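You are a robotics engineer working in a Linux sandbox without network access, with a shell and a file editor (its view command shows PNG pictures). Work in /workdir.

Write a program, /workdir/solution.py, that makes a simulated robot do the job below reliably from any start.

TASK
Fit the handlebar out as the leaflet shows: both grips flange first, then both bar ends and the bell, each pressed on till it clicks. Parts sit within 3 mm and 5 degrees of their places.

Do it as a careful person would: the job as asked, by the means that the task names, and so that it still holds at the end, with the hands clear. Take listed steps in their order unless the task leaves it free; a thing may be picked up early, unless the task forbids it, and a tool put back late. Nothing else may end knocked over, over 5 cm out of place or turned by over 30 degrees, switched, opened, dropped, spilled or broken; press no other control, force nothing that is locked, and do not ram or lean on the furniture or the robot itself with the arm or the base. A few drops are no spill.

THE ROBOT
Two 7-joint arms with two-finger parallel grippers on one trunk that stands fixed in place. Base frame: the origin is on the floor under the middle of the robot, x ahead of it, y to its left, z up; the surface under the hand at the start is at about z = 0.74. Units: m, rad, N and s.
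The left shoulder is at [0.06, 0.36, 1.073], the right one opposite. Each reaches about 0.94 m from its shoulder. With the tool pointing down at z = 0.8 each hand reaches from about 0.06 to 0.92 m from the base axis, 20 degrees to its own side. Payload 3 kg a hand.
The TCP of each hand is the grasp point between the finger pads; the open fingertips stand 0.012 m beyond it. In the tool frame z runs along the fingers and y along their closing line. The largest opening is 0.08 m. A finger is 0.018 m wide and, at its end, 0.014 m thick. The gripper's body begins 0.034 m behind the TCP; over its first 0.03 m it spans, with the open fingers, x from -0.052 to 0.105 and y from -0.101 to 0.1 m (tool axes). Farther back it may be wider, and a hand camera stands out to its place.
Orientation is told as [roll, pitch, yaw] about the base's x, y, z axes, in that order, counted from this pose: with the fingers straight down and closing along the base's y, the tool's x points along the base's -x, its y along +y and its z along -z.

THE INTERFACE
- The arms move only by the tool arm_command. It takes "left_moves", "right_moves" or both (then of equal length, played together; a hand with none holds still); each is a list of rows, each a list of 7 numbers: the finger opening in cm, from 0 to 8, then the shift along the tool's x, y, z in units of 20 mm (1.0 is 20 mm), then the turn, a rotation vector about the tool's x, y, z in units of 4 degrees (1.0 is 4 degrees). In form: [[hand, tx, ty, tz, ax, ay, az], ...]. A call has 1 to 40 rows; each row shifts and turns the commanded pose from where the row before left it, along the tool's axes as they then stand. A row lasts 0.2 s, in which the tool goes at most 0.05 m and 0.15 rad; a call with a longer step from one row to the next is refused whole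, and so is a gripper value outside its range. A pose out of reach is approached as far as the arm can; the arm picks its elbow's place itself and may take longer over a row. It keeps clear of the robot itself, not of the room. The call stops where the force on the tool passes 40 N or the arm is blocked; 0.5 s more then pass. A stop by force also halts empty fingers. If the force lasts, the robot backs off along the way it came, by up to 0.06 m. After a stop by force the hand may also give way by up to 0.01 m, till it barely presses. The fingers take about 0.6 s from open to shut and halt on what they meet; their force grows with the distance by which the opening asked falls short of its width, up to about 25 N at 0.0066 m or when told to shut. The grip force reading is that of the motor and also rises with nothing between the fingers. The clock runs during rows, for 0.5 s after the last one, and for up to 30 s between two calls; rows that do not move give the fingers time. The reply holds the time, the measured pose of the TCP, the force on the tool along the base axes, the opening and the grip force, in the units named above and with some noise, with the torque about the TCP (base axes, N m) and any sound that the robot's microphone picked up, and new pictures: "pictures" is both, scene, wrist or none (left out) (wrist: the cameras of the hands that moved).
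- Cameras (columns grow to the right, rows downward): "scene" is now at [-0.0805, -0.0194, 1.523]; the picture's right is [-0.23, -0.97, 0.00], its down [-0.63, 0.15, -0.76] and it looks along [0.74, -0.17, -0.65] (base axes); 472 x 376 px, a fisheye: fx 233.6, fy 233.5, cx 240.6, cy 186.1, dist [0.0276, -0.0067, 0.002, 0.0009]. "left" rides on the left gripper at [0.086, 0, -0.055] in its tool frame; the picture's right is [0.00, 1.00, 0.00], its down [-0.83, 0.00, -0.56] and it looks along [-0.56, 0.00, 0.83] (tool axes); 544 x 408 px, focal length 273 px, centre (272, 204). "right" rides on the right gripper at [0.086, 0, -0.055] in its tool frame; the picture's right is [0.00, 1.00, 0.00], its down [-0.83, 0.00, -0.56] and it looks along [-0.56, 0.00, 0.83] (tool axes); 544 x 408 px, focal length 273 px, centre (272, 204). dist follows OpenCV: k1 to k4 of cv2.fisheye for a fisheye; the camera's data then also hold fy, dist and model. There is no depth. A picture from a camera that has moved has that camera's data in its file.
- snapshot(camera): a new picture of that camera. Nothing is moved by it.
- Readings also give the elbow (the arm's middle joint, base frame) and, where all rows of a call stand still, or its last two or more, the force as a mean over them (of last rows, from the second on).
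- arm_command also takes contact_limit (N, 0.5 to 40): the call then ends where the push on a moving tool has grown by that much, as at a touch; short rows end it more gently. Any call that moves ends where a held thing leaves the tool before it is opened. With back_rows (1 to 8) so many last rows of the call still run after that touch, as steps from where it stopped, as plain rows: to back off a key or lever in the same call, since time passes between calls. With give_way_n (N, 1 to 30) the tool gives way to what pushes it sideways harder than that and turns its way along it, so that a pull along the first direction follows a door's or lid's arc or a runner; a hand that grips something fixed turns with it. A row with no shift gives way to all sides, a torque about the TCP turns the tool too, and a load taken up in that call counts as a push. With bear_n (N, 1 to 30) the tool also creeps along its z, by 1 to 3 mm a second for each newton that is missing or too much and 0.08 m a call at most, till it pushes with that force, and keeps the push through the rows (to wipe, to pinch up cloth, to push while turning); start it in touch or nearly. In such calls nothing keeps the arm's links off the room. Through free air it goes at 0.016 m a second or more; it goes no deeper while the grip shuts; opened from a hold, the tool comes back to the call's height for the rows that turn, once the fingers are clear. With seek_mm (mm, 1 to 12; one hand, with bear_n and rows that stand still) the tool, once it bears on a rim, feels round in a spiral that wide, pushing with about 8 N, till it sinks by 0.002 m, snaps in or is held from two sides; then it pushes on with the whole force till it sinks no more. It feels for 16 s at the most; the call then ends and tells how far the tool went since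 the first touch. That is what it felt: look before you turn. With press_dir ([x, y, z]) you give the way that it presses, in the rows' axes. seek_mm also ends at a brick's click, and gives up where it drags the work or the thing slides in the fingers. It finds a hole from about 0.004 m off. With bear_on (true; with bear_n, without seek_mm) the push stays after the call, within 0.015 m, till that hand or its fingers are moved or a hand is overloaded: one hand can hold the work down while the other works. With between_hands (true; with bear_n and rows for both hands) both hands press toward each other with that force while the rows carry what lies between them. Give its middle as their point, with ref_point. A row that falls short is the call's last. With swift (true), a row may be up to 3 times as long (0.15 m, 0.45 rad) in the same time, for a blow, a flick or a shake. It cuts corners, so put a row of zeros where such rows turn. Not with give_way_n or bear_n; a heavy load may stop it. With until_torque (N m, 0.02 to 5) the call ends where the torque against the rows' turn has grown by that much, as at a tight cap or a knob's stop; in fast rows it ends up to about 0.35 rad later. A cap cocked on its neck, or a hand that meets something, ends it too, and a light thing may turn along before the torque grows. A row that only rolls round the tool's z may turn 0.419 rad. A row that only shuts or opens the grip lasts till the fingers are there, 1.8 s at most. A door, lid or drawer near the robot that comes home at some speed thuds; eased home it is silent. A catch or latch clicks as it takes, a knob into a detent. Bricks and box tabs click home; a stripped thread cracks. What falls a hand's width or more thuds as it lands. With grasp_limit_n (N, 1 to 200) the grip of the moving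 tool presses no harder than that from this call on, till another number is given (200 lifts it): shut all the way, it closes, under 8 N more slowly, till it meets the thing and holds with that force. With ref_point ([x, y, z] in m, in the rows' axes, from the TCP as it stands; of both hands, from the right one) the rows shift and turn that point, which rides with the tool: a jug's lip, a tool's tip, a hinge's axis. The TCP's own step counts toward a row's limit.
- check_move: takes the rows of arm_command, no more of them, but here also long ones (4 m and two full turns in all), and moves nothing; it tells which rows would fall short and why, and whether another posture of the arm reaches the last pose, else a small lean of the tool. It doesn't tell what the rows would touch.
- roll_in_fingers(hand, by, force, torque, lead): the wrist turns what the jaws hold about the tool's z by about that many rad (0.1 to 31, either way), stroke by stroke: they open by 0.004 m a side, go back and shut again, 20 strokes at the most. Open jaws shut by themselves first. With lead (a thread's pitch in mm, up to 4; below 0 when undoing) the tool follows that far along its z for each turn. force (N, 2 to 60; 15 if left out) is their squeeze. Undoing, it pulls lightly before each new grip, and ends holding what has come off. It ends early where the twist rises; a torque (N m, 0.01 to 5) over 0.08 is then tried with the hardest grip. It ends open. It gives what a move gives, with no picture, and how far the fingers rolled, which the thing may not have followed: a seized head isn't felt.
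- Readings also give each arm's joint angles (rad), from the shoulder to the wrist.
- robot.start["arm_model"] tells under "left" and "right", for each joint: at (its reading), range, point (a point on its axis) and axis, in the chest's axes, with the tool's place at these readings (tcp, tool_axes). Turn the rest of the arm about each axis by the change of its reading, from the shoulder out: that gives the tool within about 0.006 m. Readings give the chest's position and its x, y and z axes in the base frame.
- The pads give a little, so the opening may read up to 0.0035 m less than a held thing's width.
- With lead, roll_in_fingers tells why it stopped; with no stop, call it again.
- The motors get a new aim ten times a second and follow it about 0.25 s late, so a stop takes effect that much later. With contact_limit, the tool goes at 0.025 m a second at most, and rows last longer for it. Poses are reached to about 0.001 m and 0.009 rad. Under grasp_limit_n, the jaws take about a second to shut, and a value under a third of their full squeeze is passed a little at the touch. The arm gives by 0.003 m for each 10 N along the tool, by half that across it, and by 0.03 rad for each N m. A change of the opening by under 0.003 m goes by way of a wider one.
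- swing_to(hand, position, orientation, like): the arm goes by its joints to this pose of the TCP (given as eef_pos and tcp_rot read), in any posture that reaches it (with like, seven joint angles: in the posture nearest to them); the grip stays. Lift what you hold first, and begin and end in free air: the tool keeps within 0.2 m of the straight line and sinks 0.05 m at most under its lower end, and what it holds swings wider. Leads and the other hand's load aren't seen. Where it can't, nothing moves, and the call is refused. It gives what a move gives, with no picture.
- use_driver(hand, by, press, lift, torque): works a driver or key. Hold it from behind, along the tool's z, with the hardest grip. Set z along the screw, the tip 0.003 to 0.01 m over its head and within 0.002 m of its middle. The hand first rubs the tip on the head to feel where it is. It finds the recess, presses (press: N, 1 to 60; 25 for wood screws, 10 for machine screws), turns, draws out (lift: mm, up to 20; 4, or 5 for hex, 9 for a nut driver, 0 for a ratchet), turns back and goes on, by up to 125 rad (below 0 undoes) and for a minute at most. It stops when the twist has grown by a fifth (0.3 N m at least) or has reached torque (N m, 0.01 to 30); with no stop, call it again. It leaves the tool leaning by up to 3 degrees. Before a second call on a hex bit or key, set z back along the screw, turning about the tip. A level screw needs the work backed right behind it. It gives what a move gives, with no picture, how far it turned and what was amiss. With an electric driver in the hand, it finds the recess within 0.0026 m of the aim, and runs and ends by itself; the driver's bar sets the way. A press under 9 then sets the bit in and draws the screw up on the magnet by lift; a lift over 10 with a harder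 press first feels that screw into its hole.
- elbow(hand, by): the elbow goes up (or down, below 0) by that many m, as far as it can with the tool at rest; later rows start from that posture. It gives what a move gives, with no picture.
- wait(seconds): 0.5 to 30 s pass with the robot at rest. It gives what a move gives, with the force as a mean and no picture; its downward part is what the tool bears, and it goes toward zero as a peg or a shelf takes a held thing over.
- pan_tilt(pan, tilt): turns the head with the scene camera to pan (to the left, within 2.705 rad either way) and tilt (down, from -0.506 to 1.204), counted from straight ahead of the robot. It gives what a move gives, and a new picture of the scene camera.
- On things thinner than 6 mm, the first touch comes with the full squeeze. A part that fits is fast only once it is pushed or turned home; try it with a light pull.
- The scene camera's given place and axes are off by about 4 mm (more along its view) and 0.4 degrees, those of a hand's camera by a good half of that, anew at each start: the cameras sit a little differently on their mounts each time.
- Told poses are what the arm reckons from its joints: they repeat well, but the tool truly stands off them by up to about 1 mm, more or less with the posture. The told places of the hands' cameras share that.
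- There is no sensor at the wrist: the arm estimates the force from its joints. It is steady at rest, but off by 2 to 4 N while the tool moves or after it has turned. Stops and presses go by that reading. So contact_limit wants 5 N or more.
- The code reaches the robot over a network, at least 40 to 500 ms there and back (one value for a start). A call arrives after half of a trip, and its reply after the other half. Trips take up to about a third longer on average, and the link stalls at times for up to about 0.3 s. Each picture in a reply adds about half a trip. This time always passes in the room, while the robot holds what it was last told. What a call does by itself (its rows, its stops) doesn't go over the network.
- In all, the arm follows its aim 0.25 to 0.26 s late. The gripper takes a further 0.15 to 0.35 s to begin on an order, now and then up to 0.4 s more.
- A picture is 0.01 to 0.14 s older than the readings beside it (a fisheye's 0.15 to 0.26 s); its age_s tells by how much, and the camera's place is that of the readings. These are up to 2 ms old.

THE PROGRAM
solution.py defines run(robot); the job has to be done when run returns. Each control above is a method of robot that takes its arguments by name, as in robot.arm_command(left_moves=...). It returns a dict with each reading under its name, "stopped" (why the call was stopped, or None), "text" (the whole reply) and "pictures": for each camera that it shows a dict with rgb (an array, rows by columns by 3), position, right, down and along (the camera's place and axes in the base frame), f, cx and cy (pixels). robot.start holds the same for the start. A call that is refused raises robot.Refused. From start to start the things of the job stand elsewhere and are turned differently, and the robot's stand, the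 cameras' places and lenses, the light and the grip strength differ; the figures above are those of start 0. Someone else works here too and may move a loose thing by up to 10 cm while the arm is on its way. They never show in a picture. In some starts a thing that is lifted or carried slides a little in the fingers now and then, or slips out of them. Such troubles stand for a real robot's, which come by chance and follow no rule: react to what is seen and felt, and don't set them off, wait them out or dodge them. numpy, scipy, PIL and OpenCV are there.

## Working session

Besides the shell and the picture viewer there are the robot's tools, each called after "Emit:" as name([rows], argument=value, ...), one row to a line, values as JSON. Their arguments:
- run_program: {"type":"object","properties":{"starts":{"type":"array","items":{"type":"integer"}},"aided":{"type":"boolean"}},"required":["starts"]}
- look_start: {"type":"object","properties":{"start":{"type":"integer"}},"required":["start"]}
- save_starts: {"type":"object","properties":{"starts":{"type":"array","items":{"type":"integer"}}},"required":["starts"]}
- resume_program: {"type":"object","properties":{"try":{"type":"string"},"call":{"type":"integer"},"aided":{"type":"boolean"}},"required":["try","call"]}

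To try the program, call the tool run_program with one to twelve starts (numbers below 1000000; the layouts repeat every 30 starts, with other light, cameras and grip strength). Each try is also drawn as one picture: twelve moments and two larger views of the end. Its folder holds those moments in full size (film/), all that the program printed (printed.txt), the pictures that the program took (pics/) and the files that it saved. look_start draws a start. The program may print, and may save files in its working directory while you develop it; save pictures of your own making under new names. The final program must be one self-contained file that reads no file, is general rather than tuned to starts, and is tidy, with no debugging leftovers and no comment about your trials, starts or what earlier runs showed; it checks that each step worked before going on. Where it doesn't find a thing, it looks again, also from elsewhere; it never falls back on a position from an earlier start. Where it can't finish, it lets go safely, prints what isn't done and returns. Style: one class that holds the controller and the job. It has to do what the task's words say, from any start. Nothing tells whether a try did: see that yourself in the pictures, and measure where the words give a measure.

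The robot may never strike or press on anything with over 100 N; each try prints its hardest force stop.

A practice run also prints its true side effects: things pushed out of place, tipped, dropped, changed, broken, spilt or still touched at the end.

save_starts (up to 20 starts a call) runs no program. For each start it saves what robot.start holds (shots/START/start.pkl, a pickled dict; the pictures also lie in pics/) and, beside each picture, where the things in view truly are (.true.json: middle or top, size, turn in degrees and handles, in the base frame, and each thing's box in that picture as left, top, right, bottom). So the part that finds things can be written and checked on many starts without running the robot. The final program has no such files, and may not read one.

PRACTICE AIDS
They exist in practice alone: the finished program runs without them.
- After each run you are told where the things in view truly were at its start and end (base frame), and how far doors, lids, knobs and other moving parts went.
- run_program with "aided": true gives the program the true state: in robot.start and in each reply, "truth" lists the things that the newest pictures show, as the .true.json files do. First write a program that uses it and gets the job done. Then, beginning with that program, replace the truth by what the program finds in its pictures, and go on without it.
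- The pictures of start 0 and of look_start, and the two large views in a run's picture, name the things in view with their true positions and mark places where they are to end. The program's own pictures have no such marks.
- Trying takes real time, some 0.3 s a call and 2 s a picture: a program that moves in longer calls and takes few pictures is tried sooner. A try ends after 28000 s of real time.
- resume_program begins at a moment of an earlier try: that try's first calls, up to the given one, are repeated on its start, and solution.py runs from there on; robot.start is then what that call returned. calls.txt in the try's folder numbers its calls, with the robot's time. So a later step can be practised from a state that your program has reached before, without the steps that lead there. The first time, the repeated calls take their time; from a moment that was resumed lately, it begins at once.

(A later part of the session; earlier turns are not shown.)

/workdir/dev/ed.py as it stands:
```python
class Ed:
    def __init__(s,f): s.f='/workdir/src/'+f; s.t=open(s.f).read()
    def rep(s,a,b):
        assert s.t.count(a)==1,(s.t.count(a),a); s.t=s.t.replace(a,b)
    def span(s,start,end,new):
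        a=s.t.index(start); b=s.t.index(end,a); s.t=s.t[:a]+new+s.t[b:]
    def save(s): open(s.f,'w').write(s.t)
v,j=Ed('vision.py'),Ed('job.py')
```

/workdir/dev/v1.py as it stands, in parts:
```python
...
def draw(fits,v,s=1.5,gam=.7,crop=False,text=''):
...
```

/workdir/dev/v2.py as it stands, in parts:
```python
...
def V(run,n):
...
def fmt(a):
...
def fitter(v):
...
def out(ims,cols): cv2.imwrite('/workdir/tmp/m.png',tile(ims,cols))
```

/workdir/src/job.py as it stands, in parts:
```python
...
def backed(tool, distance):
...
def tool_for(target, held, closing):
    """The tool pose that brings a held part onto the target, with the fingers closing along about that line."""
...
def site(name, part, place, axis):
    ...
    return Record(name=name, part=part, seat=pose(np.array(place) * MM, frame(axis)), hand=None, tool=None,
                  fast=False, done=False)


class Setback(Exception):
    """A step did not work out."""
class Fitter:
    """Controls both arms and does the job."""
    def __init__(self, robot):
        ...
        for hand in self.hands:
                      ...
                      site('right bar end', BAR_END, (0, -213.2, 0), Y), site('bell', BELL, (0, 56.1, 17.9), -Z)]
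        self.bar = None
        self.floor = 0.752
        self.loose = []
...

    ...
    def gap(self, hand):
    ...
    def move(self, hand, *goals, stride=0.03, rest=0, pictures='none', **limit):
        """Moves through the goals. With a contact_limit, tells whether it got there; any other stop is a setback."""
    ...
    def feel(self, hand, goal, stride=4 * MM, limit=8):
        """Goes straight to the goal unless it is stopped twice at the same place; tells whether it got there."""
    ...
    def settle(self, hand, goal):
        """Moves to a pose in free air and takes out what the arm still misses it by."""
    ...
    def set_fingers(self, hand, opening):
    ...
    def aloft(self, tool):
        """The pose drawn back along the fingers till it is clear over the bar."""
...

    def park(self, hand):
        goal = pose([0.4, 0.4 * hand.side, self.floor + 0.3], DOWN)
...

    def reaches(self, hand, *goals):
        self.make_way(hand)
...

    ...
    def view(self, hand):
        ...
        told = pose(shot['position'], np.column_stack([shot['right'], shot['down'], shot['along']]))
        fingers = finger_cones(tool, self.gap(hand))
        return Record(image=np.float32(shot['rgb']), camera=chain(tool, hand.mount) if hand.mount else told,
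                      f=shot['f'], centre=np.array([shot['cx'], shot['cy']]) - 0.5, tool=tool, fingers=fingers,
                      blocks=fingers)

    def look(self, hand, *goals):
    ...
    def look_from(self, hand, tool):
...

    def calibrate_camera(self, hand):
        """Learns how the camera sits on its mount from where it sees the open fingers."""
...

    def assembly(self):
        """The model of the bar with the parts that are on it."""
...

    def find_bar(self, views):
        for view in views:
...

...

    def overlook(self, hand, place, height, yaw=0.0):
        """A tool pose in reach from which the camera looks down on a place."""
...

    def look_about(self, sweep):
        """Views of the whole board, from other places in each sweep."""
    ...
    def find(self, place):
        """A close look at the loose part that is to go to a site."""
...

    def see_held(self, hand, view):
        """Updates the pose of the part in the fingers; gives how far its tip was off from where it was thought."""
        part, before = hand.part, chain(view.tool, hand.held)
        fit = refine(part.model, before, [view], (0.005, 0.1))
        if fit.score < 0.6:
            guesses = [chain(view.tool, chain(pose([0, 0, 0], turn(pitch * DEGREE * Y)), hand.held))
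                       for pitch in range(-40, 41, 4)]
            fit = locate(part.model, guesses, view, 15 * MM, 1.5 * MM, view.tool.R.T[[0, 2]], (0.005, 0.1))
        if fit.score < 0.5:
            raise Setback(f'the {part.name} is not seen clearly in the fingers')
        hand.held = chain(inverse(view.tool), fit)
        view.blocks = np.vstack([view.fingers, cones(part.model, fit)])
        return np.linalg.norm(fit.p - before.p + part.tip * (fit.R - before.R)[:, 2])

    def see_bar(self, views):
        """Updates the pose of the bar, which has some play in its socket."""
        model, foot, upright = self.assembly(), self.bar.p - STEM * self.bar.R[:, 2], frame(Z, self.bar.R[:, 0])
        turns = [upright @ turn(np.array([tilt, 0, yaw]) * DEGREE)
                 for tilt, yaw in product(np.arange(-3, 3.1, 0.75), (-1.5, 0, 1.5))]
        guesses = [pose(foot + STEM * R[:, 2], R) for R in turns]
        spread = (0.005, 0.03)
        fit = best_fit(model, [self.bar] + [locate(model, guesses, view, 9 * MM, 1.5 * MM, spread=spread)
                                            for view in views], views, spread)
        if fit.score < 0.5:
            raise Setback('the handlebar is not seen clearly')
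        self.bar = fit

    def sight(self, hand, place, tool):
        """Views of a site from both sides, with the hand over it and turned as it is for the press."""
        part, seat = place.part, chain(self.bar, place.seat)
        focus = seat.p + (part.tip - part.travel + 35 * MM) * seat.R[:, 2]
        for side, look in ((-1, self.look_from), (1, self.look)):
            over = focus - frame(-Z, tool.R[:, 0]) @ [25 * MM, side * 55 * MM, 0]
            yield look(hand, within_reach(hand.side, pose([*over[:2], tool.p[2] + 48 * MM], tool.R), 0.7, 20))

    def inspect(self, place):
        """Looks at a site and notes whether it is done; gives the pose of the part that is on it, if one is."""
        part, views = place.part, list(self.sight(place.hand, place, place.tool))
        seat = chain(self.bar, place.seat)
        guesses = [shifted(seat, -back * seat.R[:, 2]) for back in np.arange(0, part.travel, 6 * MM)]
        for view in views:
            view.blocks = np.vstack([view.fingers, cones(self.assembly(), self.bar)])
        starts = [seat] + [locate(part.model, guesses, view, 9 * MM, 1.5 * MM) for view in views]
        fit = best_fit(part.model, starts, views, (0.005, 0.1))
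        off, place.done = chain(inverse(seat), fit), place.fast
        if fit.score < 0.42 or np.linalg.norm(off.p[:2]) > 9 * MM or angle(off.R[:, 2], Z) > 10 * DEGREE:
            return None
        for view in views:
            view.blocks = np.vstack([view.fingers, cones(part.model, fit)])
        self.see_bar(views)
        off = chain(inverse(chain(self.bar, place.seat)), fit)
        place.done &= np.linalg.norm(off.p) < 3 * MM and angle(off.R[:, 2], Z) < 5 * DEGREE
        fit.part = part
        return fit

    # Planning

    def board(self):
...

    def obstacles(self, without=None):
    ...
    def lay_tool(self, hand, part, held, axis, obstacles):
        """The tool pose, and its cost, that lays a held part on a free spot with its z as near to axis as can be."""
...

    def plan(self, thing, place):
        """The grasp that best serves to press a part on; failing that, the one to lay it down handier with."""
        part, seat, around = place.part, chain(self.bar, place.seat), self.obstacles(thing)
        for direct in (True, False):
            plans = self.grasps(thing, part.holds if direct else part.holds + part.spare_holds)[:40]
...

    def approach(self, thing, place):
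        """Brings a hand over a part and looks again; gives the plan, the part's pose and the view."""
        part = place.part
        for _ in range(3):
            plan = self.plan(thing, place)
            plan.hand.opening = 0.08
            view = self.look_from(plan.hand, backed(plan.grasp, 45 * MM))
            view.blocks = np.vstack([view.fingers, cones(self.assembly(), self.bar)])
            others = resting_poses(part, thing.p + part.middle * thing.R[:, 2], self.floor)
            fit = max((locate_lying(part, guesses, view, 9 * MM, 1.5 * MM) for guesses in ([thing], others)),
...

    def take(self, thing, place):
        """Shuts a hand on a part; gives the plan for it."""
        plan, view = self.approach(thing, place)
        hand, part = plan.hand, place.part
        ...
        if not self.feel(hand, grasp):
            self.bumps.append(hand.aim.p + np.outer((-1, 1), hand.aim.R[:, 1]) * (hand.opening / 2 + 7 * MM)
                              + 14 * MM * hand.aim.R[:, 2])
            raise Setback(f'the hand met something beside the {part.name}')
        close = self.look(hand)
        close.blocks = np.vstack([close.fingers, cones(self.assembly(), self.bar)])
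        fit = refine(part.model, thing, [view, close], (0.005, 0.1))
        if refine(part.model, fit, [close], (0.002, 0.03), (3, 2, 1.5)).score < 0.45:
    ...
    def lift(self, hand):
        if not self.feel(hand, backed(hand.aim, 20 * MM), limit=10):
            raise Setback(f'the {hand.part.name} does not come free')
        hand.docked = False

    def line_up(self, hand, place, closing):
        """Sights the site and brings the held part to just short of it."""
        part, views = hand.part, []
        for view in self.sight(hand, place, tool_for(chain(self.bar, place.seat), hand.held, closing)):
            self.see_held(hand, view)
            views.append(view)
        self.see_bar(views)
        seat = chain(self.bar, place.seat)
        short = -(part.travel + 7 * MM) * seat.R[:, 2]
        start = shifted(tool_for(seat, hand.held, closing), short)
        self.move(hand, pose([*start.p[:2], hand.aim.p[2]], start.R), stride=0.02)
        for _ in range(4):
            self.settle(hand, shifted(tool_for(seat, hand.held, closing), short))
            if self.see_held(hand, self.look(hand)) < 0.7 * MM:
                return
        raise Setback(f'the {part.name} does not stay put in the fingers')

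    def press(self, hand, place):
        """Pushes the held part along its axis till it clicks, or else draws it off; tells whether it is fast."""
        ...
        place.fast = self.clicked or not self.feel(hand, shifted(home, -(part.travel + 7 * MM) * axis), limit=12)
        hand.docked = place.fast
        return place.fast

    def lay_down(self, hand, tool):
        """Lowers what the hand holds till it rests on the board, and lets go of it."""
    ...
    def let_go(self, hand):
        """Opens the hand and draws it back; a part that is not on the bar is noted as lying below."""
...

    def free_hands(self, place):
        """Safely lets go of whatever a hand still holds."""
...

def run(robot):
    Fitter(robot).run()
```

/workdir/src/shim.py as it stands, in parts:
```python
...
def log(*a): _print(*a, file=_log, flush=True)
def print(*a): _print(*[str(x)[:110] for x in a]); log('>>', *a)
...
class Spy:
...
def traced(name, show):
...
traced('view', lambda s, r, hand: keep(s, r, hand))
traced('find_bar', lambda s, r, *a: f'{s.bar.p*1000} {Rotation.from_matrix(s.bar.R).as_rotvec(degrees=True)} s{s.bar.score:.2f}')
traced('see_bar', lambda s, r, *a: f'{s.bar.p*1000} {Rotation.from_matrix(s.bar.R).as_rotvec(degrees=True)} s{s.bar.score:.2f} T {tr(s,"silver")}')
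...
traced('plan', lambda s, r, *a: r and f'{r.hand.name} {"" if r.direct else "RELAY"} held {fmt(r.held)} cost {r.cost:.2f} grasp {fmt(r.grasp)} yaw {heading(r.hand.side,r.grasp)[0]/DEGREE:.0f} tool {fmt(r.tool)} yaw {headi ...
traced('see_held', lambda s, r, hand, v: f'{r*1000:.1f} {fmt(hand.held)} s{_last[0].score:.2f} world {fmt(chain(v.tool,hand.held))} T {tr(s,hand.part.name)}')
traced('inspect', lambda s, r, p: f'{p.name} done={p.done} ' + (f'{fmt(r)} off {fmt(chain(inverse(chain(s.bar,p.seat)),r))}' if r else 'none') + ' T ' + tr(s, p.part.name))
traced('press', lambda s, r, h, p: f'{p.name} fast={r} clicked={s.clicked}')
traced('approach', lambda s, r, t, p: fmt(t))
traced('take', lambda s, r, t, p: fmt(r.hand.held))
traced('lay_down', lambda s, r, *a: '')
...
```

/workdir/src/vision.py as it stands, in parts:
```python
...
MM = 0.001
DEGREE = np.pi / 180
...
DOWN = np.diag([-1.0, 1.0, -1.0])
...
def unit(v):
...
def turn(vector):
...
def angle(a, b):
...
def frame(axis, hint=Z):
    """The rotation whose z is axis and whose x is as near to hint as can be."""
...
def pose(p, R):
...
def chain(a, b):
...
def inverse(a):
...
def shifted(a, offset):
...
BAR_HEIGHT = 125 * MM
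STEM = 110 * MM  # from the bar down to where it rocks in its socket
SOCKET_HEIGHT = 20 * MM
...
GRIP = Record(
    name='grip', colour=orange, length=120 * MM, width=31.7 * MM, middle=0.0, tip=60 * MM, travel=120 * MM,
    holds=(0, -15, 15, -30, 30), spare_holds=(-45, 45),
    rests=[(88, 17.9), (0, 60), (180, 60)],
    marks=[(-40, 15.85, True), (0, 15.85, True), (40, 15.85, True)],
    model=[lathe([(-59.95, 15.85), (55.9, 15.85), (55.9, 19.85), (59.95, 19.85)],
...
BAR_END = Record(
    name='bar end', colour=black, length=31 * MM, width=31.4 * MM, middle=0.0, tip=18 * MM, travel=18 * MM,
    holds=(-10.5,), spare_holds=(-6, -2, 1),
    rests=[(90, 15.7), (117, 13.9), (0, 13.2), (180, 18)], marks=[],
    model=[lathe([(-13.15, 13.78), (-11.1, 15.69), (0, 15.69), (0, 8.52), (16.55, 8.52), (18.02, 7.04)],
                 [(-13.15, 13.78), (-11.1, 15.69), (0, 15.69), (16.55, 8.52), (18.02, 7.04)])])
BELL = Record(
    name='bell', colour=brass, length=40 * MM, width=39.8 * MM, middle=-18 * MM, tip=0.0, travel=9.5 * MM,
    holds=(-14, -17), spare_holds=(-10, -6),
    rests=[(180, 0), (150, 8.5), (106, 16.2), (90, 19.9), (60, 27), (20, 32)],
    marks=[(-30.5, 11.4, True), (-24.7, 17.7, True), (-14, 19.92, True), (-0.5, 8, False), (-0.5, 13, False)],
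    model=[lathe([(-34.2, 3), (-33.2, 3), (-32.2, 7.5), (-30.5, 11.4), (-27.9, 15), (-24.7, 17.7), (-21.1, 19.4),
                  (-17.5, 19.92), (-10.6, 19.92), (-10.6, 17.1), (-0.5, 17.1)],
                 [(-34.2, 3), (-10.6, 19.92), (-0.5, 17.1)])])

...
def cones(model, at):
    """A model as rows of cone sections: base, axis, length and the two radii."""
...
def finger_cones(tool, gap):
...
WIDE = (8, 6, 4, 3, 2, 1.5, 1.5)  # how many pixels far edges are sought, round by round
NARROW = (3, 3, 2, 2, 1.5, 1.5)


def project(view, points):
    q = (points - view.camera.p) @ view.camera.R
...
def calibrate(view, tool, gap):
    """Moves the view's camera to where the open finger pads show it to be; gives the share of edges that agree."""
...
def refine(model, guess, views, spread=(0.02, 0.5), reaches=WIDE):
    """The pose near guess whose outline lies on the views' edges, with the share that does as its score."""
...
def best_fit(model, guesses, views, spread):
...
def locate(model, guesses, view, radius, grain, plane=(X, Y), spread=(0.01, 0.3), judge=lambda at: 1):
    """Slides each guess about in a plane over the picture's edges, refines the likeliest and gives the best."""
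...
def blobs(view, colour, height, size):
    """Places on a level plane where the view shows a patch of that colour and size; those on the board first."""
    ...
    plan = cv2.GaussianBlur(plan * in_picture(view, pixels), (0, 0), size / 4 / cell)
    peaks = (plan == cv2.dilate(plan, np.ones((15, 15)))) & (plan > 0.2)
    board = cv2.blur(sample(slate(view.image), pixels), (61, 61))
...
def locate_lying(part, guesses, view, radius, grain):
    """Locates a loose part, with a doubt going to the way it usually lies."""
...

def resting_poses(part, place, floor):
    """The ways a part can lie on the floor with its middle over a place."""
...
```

```bash
cd /workdir; grep -h "= inspect" runs/015_*/log.txt | sed -E 's/.*\) ([a-z ]+) done=([A-Za-z]+).* (s[0-9.]+) off (\[[^]]*\]) (t[0-9.]+).*/\1 \2 \3 \4 \5/' | sort | cut -c1-70 | paste - - ; cat > tmp/a.py <<'E'
exec(open('/workdir/dev/v2.py').read())
ims=[]
vs=[V('015_start14',n) for n in (87,88)]
F=fitter(vs[0]); F.sites[2].done=True; F.see_bar(vs); F.sites[2].done=False
seat=chain(F.bar,F.sites[2].seat)
for v in vs: v.blocks=np.vstack([v.fingers,cones(F.assembly(),F.bar)])
fit=refine(BAR_END.model,seat,vs,(0.001,0.02),NARROW); print(fmt(seat),fmt(fit),F.bar.score)
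for v in vs:
    ims.append(v.rgb[:,:,::-1]); ims.append(draw([(BAR_END.model,fit)],v,crop=408))
out(ims,2)
E
python tmp/a.py
```

```text
bell True s0.63 [ 0.2 -0.6 -0.2] t0.8	bell True s0.67 [-0.1 -0.  -0.6] t1.1
bell True s0.68 [0.3 1.  0. ] t0.9	bell True s0.69 [ 0.6  0.7 -0.6] t2.1
bell True s0.71 [0.  0.4 0.2] t0.5	bell True s0.75 [ 0.   0.6 -0.1] t0.7
bell True s0.78 [-0.3  0.3 -0.4] t1.2	bell True s0.81 [ 0.1  0.8 -0.2] t0.8
bell True s0.81 [ 0.2 -0.1 -0.4] t0.8	bell True s0.84 [ 0.   0.7 -0.6] t0.7
bell True s0.87 [ 0.   0.6 -0.5] t1.0	left bar end False s0.47 [4.9 3.5 2.2] t0.7
left bar end True s0.45 [-0.1 -0.2  1.6] t0.9	left bar end True s0.55 [0.  0.1 0.5] t0.9
left bar end True s0.59 [-0.2 -0.1  0.2] t0.7	left bar end True s0.63 [-0.3 -0.   0.4] t1.5
left bar end True s0.67 [-0.3 -0.1  1. ] t1.0	left bar end True s0.68 [-0.3 -0.1  0.3] t1.1
left bar end True s0.74 [-0.2 -0.   0.4] t1.0	left bar end True s0.74 [-0.3 -0.1  0.2] t0.7
left bar end True s0.78 [-0.2 -0.1  0.3] t0.7	left bar end True s0.80 [-0.2 -0.1  0.3] t0.9
left bar end True s0.80 [0.2 0.2 0.2] t1.0	left bar end True s0.89 [ 0.  -0.1  0.6] t1.4
left grip True s0.66 [-0.1  0.   0.6] t0.2	left grip True s0.68 [-1.4  0.5  0.7] t0.5
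left grip True s0.71 [-1.1  0.4  0.7] t0.3	left grip True s0.72 [-1.1 -0.1  1.2] t0.1
left grip True s0.73 [-0.2  0.1 -0.3] t0.1	left grip True s0.73 [-1.9 -1.   0.6] t0.5
left grip True s0.78 [-0.3 -0.   0.4] t0.2	left grip True s0.78 [-0.6  0.3  0.5] t0.1
left grip True s0.78 [-0.7  0.3  0.6] t0.1	left grip True s0.79 [-0.3  0.   0.6] t0.1
left grip True s0.80 [-0.4  0.1  0.6] t0.0	left grip True s0.84 [-0.1  0.   0.2] t0.1
right bar end True s0.57 [-0.  -0.1  0.3] t1.6	right bar end True s0.58 [0.  0.  0.8] t1.0
right bar end True s0.61 [-0.  -0.1  0.1] t0.7	right bar end True s0.63 [-0.   0.   0.2] t0.8
right bar end True s0.74 [-0.1  0.   1. ] t0.8	right bar end True s0.76 [-0.1  0.   0.2] t0.8
right bar end True s0.77 [-0.  -0.   0.2] t0.5	right bar end True s0.77 [-0.2  0.   0.2] t0.9
right bar end True s0.79 [ 0.2 -0.2  0.9] t1.1	right bar end True s0.82 [-0.1  0.   0.1] t0.6
right bar end True s0.83 [-0.2 -0.1  0.3] t1.2	right bar end True s0.86 [-0.1 -0.  -0. ] t0.7
right grip True s0.69 [-0.1 -0.1  0.7] t0.0	right grip True s0.70 [-0.6 -0.1  0.6] t0.2
right grip True s0.72 [-0.3  0.1  0.9] t0.1	right grip True s0.73 [ 0.  -0.1  0.8] t0.2
right grip True s0.74 [ 1.2 -0.2 -0.9] t0.5	right grip True s0.75 [-1.1  0.2  0.5] t0.4
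right grip True s0.78 [-0.3 -0.1  0.5] t0.1	right grip True s0.81 [-0.3  0.   0.2] t0.2
right grip True s0.81 [-0.3  0.   0.5] t0.2	right grip True s0.82 [-0.1 -0.1  0.8] t0.3
right grip True s0.82 [-0.3 -0.1  0.8] t0.3	right grip True s0.84 [-1.2  0.5  0.6] t0.4
[678.5 191.5 877.5] t90.2 y-90.4 [678.4 191.4 877.5] t89.8 y-90.5 s0.51 0.5868059
```

View /workdir/tmp/m.png

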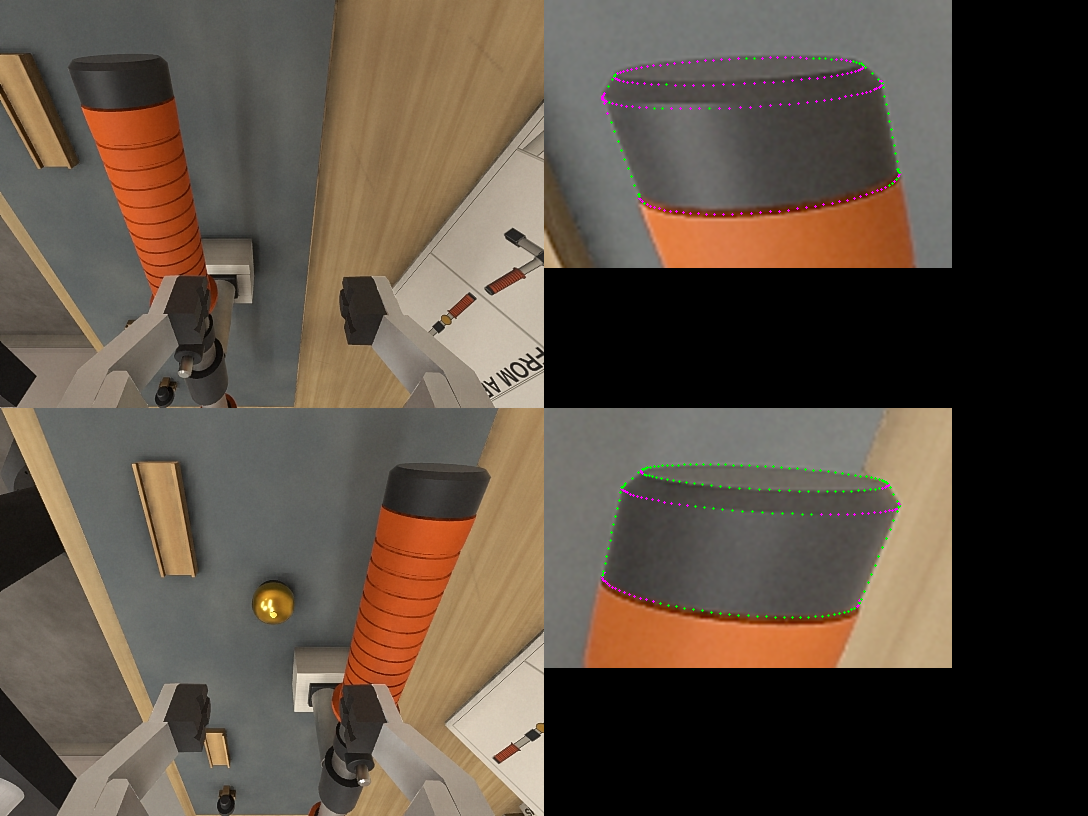

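```bash
cd /workdir; cp -r src /workdir/tmp/src_015; cat > tmp/e.py <<'E'
exec(open('/workdir/dev/ed.py').read())
# --- vision
v.rep("""rests=[(180, 0), (150, 8.5), (106, 16.2), (90, 19.9), (60, 27), (20, 32)],""",
      """rests=[(180, 0), (150, 8.5), (106, 16.2), (90, 19.9), (60, 27), (25, 32), (0, 34)],""")
v.rep("""[(-34.2, 3), (-10.6, 19.92), (-0.5, 17.1)])])""","""[(-34.2, 3), (-10.6, 19.92), (-0.5, 17.1), (-0.5, 4.4)])])""")
v.rep('''def project(view, points):''','''def behind(view, model, at):
    """The view with a model in the way."""
    return Record(**{**vars(view), 'blocks': np.vstack([view.blocks, cones(model, at)])})


def project(view, points):''')
v.rep("& (plan > 0.2)","& (plan > 0.06)")
v.rep('''def resting_poses(''','''def overlap(a, b):
    """Whether two located parts take up the same room."""
    cores = [at.p + (at.part.middle + np.linspace(-0.5, 0.5, 12)[:, None] * (at.part.length - at.part.width))
             * at.R[:, 2] for at in (a, b)]
    return np.linalg.norm(cores[0][:, None] - cores[1], axis=2).min() < 0.38 * (a.part.width + b.part.width)


def resting_poses(''')
v.save()
# --- job
j.rep("""        fingers = finger_cones(tool, self.gap(hand))
        return Record(image=np.float32(shot['rgb']), camera=chain(tool, hand.mount) if hand.mount else told,
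                      f=shot['f'], centre=np.array([shot['cx'], shot['cy']]) - 0.5, tool=tool, fingers=fingers,
                      blocks=fingers)
""","""        return Record(image=np.float32(shot['rgb']), camera=chain(tool, hand.mount) if hand.mount else told,
                      f=shot['f'], centre=np.array([shot['cx'], shot['cy']]) - 0.5, tool=tool,
                      blocks=finger_cones(tool, self.gap(hand)))
""")
j.span("    def find_bar(self","    def overlook(",'''    def past_bar(self, view):
        return behind(view, self.assembly(), self.bar)

    def find_bar(self, views):
        """Looks for the bar over its white socket; tells whether it was found."""
        model = self.assembly()
        for view in views:
            for place in blobs(view, white, self.floor + SOCKET_HEIGHT, 55 * MM)[:3]:
                guesses = [pose(place + (BAR_HEIGHT - SOCKET_HEIGHT) * Z, turn(yaw * DEGREE * Z))
                           for yaw in range(-44, 45, 2)]
                found = locate(model, guesses, view, 36 * MM, 3 * MM, spread=(0.01, 0.05))
                if found.score > 0.6:
                    fits = [refine(model, pose(found.p, found.R @ turn(yaw * Z)), [view], (0.01, 0.05), (2, 1.5))
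                            for yaw in (0, np.pi)]
                    self.bar = max(fits, key=lambda fit: fit.score + fit.R[:, 1] @ self.bar.R[:, 1] * self.bar.score)
                    self.floor = self.bar.p[2] - BAR_HEIGHT
                    return True
        return False

    def sightings(self, part, view):
        """The loose parts of this kind that a view shows; they are noted as well."""
        view = self.past_bar(view)
        places = blobs(view, part.colour, self.floor + 18 * MM, part.length)
        local = (places - self.bar.p) @ self.bar.R
        places = places[(places[:, 0] < self.bar.p[0] + 0.18) & (abs(local[:, :2]).max(1) > 35 * MM)]
        fits = [locate_lying(part, resting_poses(part, place, self.floor + 2 * MM), view,
                             max(part.length / 3, part.width / 2), part.length / 30 + 0.5 * MM) for place in places[:3]]
        fits = sorted((fit for fit in fits if fit.score > 0.5), key=lambda fit: fit.score)
        for fit in fits:
            fit.part = part
            self.loose = [other for other in self.loose if not overlap(other, fit)
                          or other.part is not part and other.score > fit.score] + [fit]
        return fits

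    def survey(self, views):
        self.loose = []
        for part, view in product((GRIP, BELL, BAR_END), views):
            self.sightings(part, view)

''')
j.save()
E
python tmp/e.py; cat > tmp/a.py <<'E'
exec(open('/workdir/dev/v2.py').read())
for f in sorted(glob.glob('/workdir/runs/015_start18/v*.pkl'))[37:56]:
    v=V('',f); F=fitter(v); t=time.time()
    r=F.sightings(BELL,v)
    print(f[-8:],[fmt(a) for a in r],round(time.time()-t,1), project(v,np.array([.632,-.022,.77])).round())
E
python tmp/a.py
```

```text
v128.pkl ['[664.8 -76.5 752.3] t179.1 y110.1 s0.83'] 0.8 [248. 426.]
v139.pkl ['[679.6 -70.9 747.8] t178.2 y-35.1 s0.75'] 0.6 [335.  46.]
v142.pkl ['[678.8 -70.5 752.1] t179.3 y-25.1 s0.84'] 0.7 [332. 109.]
v145.pkl [] 0.7 [373. 163.]
v154.pkl ['[631.  -22.1 785.5] t3.0 y-106.5 s0.78'] 0.7 [299.  67.]
v155.pkl ['[629.5 -22.3 783.8] t3.3 y-173.3 s0.75'] 1.3 [192. 101.]
v157.pkl ['[631.1 -20.  780.4] t1.2 y151.3 s0.81'] 1.3 [499. 104.]
v159.pkl ['[629.5 -21.3 783.8] t10.8 y169.7 s0.81'] 2.0 [268. 129.]
v160.pkl ['[630.9 -24.1 780.7] t0.6 y4.0 s0.78'] 0.7 [142. 187.]
v162.pkl ['[632.  -18.7 780. ] t1.0 y-130.3 s0.80'] 0.7 [524. 190.]
v164.pkl ['[630.6 -18.8 784.2] t12.1 y107.9 s0.82'] 0.7 [263. 130.]
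v165.pkl ['[630.2 -20.3 782.2] t3.2 y165.0 s0.76'] 1.4 [213. 219.]
v167.pkl ['[360.9 154.1 776.3] t91.3 y25.6 s0.51'] 2.1 [316. 294.]
v169.pkl ['[634.  -24.5 779.3] t0.3 y167.3 s0.78'] 1.9 [519. 237.]
v170.pkl ['[630.2 -22.7 781.4] t0.5 y170.4 s0.74'] 1.4 [192. 101.]
v172.pkl ['[630.7 -19.9 780.3] t1.6 y176.7 s0.79'] 1.4 [500. 103.]
v174.pkl ['[629.4 -21.3 783.9] t11.0 y165.6 s0.81'] 1.9 [269. 128.]
v175.pkl ['[632.3 -25.  779.2] t1.3 y-170.6 s0.78'] 0.6 [143. 187.]
v177.pkl ['[631.9 -19.8 780.3] t1.5 y-70.7 s0.75'] 2.0 [525. 188.]
```

```bash
cd /workdir; cat > tmp/e.py <<'E'
exec(open('/workdir/dev/ed.py').read())
j.rep('''                    fits = [refine(model, pose(found.p, found.R @ turn(yaw * Z)), [view], (0.01, 0.05), (2, 1.5))
                            for yaw in (0, np.pi)]
                    self.bar = max(fits, key=lambda fit: fit.score + fit.R[:, 1] @ self.bar.R[:, 1] * self.bar.score)
''','''                    fits = [refine(model, pose(found.p, found.R @ turn(yaw * Z)), [view], (0.01, 0.05), (2, 1.5))
                            for yaw in (0, np.pi)]
                    self.bar = max(fits, key=lambda fit: fit.R[:, 1] @ self.bar.R[:, 1] if self.bar else fit.score)
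''')
j.span("    def see_held(self","    def sight(self",'''    def see_held(self, hand, view):
        """Updates the pose of the part in the fingers; gives the view with that part in the way."""
        part, clear = hand.part, self.past_bar(view)
        fit = refine(part.model, chain(view.tool, hand.held), [clear], (0.005, 0.1))
        if fit.score < 0.6:
            guesses = [chain(view.tool, chain(pose([0, 0, 0], turn(pitch * DEGREE * Y)), hand.held))
                       for pitch in range(-40, 41, 4)]
            found = locate(part.model, guesses, clear, 15 * MM, 1.5 * MM, view.tool.R.T[[0, 2]], (0.005, 0.1))
            fit = max(fit, found, key=lambda fit: fit.score)
        if fit.score < 0.5:
            raise Setback(f'the {part.name} is not seen clearly in the fingers')
        hand.held = chain(inverse(view.tool), fit)
        return behind(view, part.model, fit)

    def has_slid(self, hand):
        """Looks whether the part still sits in the fingers as it did, and learns its new pose if not."""
        view, before, model = self.look(hand), hand.held, hand.part.model
        self.see_held(hand, view)
        old, new = (refine(model, chain(view.tool, held), [self.past_bar(view)], FIXED, NARROW[-1:])
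                    for held in (before, hand.held))
        if new.score < old.score + 0.12:
            hand.held = before
        return np.linalg.norm(hand.held.p - before.p + hand.part.tip * (hand.held.R - before.R)[:, 2]) > 0.7 * MM

    def see_bar(self, views):
        """Updates the pose of the bar, which has some play in its socket."""
        model, foot, upright = self.assembly(), self.bar.p - STEM * self.bar.R[:, 2], frame(Z, self.bar.R[:, 0])
        turns = [upright @ turn(np.array([tilt, 0, yaw]) * DEGREE)
                 for tilt, yaw in product(np.arange(-3, 3.1, 0.75), (-1.5, 0, 1.5))]
        guesses = [pose(foot + STEM * R[:, 2], R) for R in turns]
        spread = (0.005, 0.03)
        fit = best_fit(model, [self.bar] + [locate(model, guesses, view, 9 * MM, 1.5 * MM, spread=spread)
                                            for view in views], views, spread)
        self.bar_lost = fit.score < 0.5
        if self.bar_lost:
            raise Setback('the handlebar is not seen clearly')
        self.bar = fit

''')
j.span("    def inspect(self","    # Planning",'''    def inspect(self, place):
        """Looks at a site and notes whether it is done; gives the pose of the part that is on it, if one is."""
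        part, views = place.part, list(self.sight(place.hand, place, place.tool))
        seat, clear = chain(self.bar, place.seat), [self.past_bar(view) for view in views]
        guesses = [shifted(seat, -back * seat.R[:, 2]) for back in np.arange(0, part.travel, 6 * MM)]
        starts = [seat] + [locate(part.model, guesses, view, 9 * MM, 1.5 * MM) for view in clear]
        fit = best_fit(part.model, starts, clear, (0.005, 0.1))
        off = chain(inverse(seat), fit)
        if fit.score < 0.42 or np.linalg.norm(off.p[:2]) > 9 * MM or angle(off.R[:, 2], Z) > 10 * DEGREE:
            place.done = place.fast
            return None
        self.see_bar([behind(view, part.model, fit) for view in views])
        seat = chain(self.bar, place.seat)
        seated = refine(part.model, seat, clear, (MM, 0.02), NARROW)
        if place.fast and seated.score > fit.score - 0.1:
            fit = seated
        off = chain(inverse(seat), fit)
        place.done = place.fast and np.linalg.norm(off.p) < 3 * MM and angle(off.R[:, 2], Z) < 5 * DEGREE
        fit.part = part
        return fit

''')
j.rep("""        self.bar = None
""","""        self.bar, self.bar_lost = None, False
""")
j.rep("""            view = self.look_from(plan.hand, backed(plan.grasp, 45 * MM))
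            view.blocks = np.vstack([view.fingers, cones(self.assembly(), self.bar)])
""","""            view = self.past_bar(self.look_from(plan.hand, backed(plan.grasp, 45 * MM)))
""")
j.rep("""        close = self.look(hand)
        close.blocks = np.vstack([close.fingers, cones(self.assembly(), self.bar)])
""","""        close = self.past_bar(self.look(hand))
""")
j.rep("""            self.bumps.append(hand.aim.p + np.outer((-1, 1), hand.aim.R[:, 1]) * (hand.opening / 2 + 7 * MM)
                              + 14 * MM * hand.aim.R[:, 2])
""","""            self.note_bump(hand)
""")
j.rep('''    def approach(self, thing, place):
        """Brings a hand over a part and looks again; gives the plan, the part's pose and the view."""''','''    def note_bump(self, hand):
        """Counts the places just ahead of the fingertips as obstacles from now on."""
        tool = self.tool(hand)
        self.bumps.append(tool.p + np.outer((-1, 1), tool.R[:, 1]) * (self.gap(hand) / 2 + 7 * MM) + 13 * MM * tool.R[:, 2])

    def approach(self, thing, place):
        """Brings a hand over a part and updates the part's pose; gives the plan and the view."""''')
j.rep("""        if not self.feel(hand, backed(hand.aim, 20 * MM), limit=10):
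""","""        if not self.feel(hand, backed(hand.aim, 20 * MM), limit=10):
            self.note_bump(hand)
""")
j.span("    def line_up(self","    def press(self",'''    def line_up(self, hand, place, closing):
        """Sights the site and brings the held part to just short of it, a little aside once it has missed twice."""
        part, tool = hand.part, tool_for(chain(self.bar, place.seat), hand.held, closing)
        self.see_bar([self.see_held(hand, view) for view in self.sight(hand, place, tool)])
        aside = turn(2.4 * place.misses * Z) @ X * 1.2 * MM * (place.misses > 1)
        target = chain(chain(self.bar, place.seat), pose(aside - (part.travel + 7 * MM) * Z, np.eye(3)))
        tool = tool_for(target, hand.held, closing)
        self.move(hand, pose([*tool.p[:2], hand.aim.p[2]], tool.R), stride=0.02)
        for _ in range(4):
            self.settle(hand, tool_for(target, hand.held, closing))
            if not self.has_slid(hand):
                return
        raise Setback(f'the {part.name} does not stay put in the fingers')

''')
j.rep("""        hand.docked = place.fast
""","""        hand.docked = place.fast
        place.misses += not place.fast
""")
j.rep("fast=False, done=False)","misses=0, fast=False, done=False)")
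j.span("    def free_hands(self","def run(robot)",'''    def free_hands(self):
        """Safely lets go of whatever a hand still holds."""
        for hand in self.hands:
            if hand.part and not hand.docked and self.gap(hand) > 5 * MM:
                axis = self.bar.R @ next(place.seat.R[:, 2] for place in self.sites
                                         if place.part is hand.part and not place.done)
                tool, _ = self.lay_tool(hand, hand.part, hand.held, axis, self.obstacles())
                if not tool:
                    raise Setback(f'there is no room to lay the {hand.part.name} down')
                self.lay_down(hand, tool)
            elif hand.opening == 0:
                self.let_go(hand)

    def attempt(self, place):
        """Takes the work at a site one stage further from how things stand."""
        self.free_hands()
        if self.bar_lost:
            self.bar_lost = not any(self.find_bar(self.look_about(sweep)) for sweep in range(3))
        on_site = self.inspect(place) if place.tool else None
        if place.done:
            return
        plan = self.take(on_site or self.find(place), place, may_lay_down=not on_site)
        hand = plan.hand
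        if not on_site:
            self.lift(hand)
        elif self.press(hand, place):
            return
        if not plan.direct:
            self.lay_down(hand, plan.tool)
            return
        for _ in range(3):
            self.line_up(hand, place, plan.tool.R[:, 1])
            if self.press(hand, place):
                return
        raise Setback('it did not click')

    def persist(self, name, step, finished, tries):
        """Repeats a step till it is finished, in spite of setbacks; tells whether it is."""
        for _ in range(tries):
            try:
                step()
            except (Setback, self.robot.Refused) as setback:
                print(f'{name}: {setback}')
            if finished():
                return True
        return False

    def get_bearings(self):
        """Calibrates the cameras and finds the bar and the parts."""
        for nearer in (0, 0.1, 0.2):
            views = [self.calibrate_camera(hand, nearer) for hand in self.hands]
            if all(hand.mount for hand in self.hands) and self.find_bar(views):
                self.survey(views)
                return
        raise Setback('the handlebar is not to be seen')

    def withdraw(self):
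        self.free_hands()
        for hand in self.hands:
            self.park(hand)

    def run(self):
        if self.persist('start', self.get_bearings, lambda: self.bar, 2):
            for place in self.sites:
                if not self.persist(place.name, lambda: self.attempt(place), lambda: place.done, 14):
                    break
        self.persist('end', self.withdraw, lambda: all(self.parked(hand) for hand in self.hands), 3)
        undone = [place.name for place in self.sites if not place.done]
        print('Not done: ' + ', '.join(undone) if undone else 'All five parts are on.')


''')
j.span("    def park(self","    def reaches(",'''    def rest_pose(self, hand):
        return pose([0.4, 0.4 * hand.side, self.floor + 0.3], DOWN)

    def parked(self, hand):
        return np.linalg.norm(hand.aim.p - self.rest_pose(hand).p) < 0.02

    def park(self, hand):
        if not self.parked(hand):
            self.move(hand, self.aloft(hand.aim), self.rest_pose(hand))

''')
j.span("    def calibrate_camera(self","    def assembly(",'''    def calibrate_camera(self, hand, nearer):
        """Learns how the camera sits on its mount from where it sees the open fingers; gives the view."""
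        view = self.look(hand, pose([0.6 - nearer, 0.2 * hand.side, self.floor + 0.36], turn(0.25 * Y) @ DOWN))
        if not hand.mount and calibrate(view, view.tool, self.gap(hand)) > 0.75:
            hand.mount = chain(inverse(view.tool), view.camera)
        return view

''')
j.rep("def plan(self, thing, place):","def plan(self, thing, place, may_lay_down):")
j.rep("for direct in (True, False):","for direct in (True, False)[:1 + may_lay_down]:")
j.rep("def approach(self, thing, place):","def approach(self, thing, place, may_lay_down):")
j.rep("plan = self.plan(thing, place)","plan = self.plan(thing, place, may_lay_down)")
j.rep("def take(self, thing, place):","def take(self, thing, place, may_lay_down):")
j.rep("self.approach(thing, place)","self.approach(thing, place, may_lay_down)")
j.save()
v.rep("NARROW = (3, 3, 2, 2, 1.5, 1.5)\n","NARROW = (3, 3, 2, 2, 1.5, 1.5)\nFIXED = (1e-6, 1e-5)  # the spread of a pose that is only to be scored\n")
v.save()
E
python tmp/e.py; grep -n "fingers" src/job.py | grep -v "'" | head -20
```

```text
11:    fingers = [(-10, 10, y, y + 14, -11), (-11, 11, y, y + 20, 10), (-11, 11, y, y + 28, 22)]
12:    mirrored = [(x0, x1, -y1, -y0, h) for x0, x1, y0, y1, h in fingers]
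15:    return np.array(fingers + mirrored + body) * MM
19:    """The least distance from the hand, or its way in along the fingers, to the obstacle points and the floor."""
110:    """The tool pose that brings a held part onto the target, with the fingers closing along about that line."""
210:    def set_fingers(self, hand, opening):
215:        """The pose drawn back along the fingers till it is clear over the bar."""
261:        """Learns how the camera sits on its mount from where it sees the open fingers; gives the view."""
339:        """Updates the pose of the part in the fingers; gives the view with that part in the way."""
353:        """Looks whether the part still sits in the fingers as it did, and learns its new pose if not."""
516:        self.set_fingers(hand, 0.0)
577:        self.set_fingers(hand, min(self.gap(hand) + 20 * MM, 0.08))
```

```bash
cd /workdir; cat > tmp/e.py <<'E'
exec(open('/workdir/dev/ed.py').read())
s=Ed('shim.py')
s.rep("""traced('find_bar', lambda s, r, *a: f'""","""traced('find_bar', lambda s, r, *a: r and f'""")
s.rep("""f'{r*1000:.1f} {fmt(hand.held)} s""","""f'{fmt(hand.held)} s""")
s.rep("traced('approach', lambda s, r, t, p: fmt(t))","traced('approach', lambda s, r, t, *a: fmt(t))\ntraced('has_slid', lambda s, r, h: f'{r} {fmt(h.held)}')")
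s.rep("traced('take', lambda s, r, t, p:","traced('take', lambda s, r, *a:")
s.rep('''def run(robot):
    Fitter(Spy(robot)).run()''','''_lift = Fitter.lift
def lift(self, hand):
    _lift(self, hand)
    place = next(p for p in self.sites if not p.done)
    place.drops = getattr(place, 'drops', 0) + 1
    if place.drops <= DEV.get('drop', {}).get(place.part.name, 0):
        rng = np.random.default_rng(int(abs(hand.aim.p).sum() * 1e6))
        a = self.aloft(hand.aim); b = chain(self.bar, place.seat).p; t = rng.uniform(0, 0.55)
        d = (b - a.p) * [1, 1, 0]
        self.move(hand, a, shifted(a, d * t))
        hand.opening = 0.08; part, hand.part = hand.part, None
        log('  DROP'); self.move(hand, shifted(hand.aim, unit(d) * 0.02), stride=0.007, rest=2)
        hand.part = part; self.set_fingers(hand, 0.0)
Fitter.lift = lift
def run(robot):
    F = Fitter(Spy(robot))
    for p in F.sites[:DEV.get('done', 0)]: p.done = p.fast = True
    F.run()''')
s.save()
E
python tmp/e.py; cat > mk.sh <<'E'
#!/bin/sh
cd /workdir/src
if [ "$1" = clean ]; then cat vision.py job.py > ../solution.py; else cat vision.py job.py shim.py > ../solution.py; echo "DEV = dict($1)" >> ../solution.py; fi
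python -c "import ast;ast.parse(open('/workdir/solution.py').read())" && wc -l ../solution.py
E
./mk.sh "done=4"; sed -n 150,156p runs/015_start18/calls.txt | cut -c1-120
```

```text
1157 ../solution.py
150 333.1 s arm_command
151 334.9 s arm_command
152 336.4 s arm_command
153 340.4 s arm_command
154 345.3 s arm_command
155 348.1 s arm_command
156 351.8 s arm_command
```

Emit:
resume_program(try="015_start18", call=153, aided=true)

```text
start 18: the program ran to its end; ended at 569 s after 68 calls; force stops 0; side effects: hb bell is still touched; picture: runs/016_start18/film.png
truly, at the start (base frame, m): orange handlebar grip middle [0.636, 0.05, 0.775], turned -76.0 degrees; black bar end middle [0.636, 0.198, 0.775], turned -90.0 degrees; orange handlebar grip middle [0.636, -0.29, 0.775], turned -104.0 degrees; black bar end middle [0.636, -0.437, 0.775], turned -90.0 degrees; brass bell middle [0.665, -0.077, 0.768], turned 75.0 degrees; silver handlebar middle [0.776, -0.12, 0.828], turned -90.0 degrees
truly, at the end (base frame, m): orange handlebar grip middle [0.775, -0.272, 0.877], turned 1.0 degrees; black bar end middle [0.775, -0.33, 0.877], turned 1.0 degrees; brass bell middle [0.499, -0.143, 0.929], turned -160.0 degrees; silver handlebar middle [0.776, -0.12, 0.828], turned -90.0 degrees; handlebar kit board middle [0.716, -0.12, 0.766], turned -90.0 degrees
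bell: row 1 steps farther than a row can; nothing moved
bell: row 1 steps farther than a row can; nothing moved
bell: row 1 steps farther than a row can; nothing moved
bell: row 1 steps farther than a row can; nothing moved
bell: row 1 steps farther than a row can; nothing moved
bell: row 1 steps farther than a row can; nothing moved
bell: row 1 steps farther than a row can; nothing moved
bell: row 1 steps farther than a row can; nothing moved
bell: row 1 steps farther than a row can; nothing moved
bell: row 1 steps farther than a row can; nothing moved
bell: row 1 steps farther than a row can; nothing moved
bell: row 1 steps farther than a row can; nothing moved
bell: row 1 steps farther than a row can; nothing moved
bell: row 1 steps farther than a row can; nothing moved
end: row 1 steps farther than a row can; nothing moved
end: row 1 steps farther than a row can; nothing moved
end: row 1 steps farther than a row can; nothing moved
Not done: bell
```

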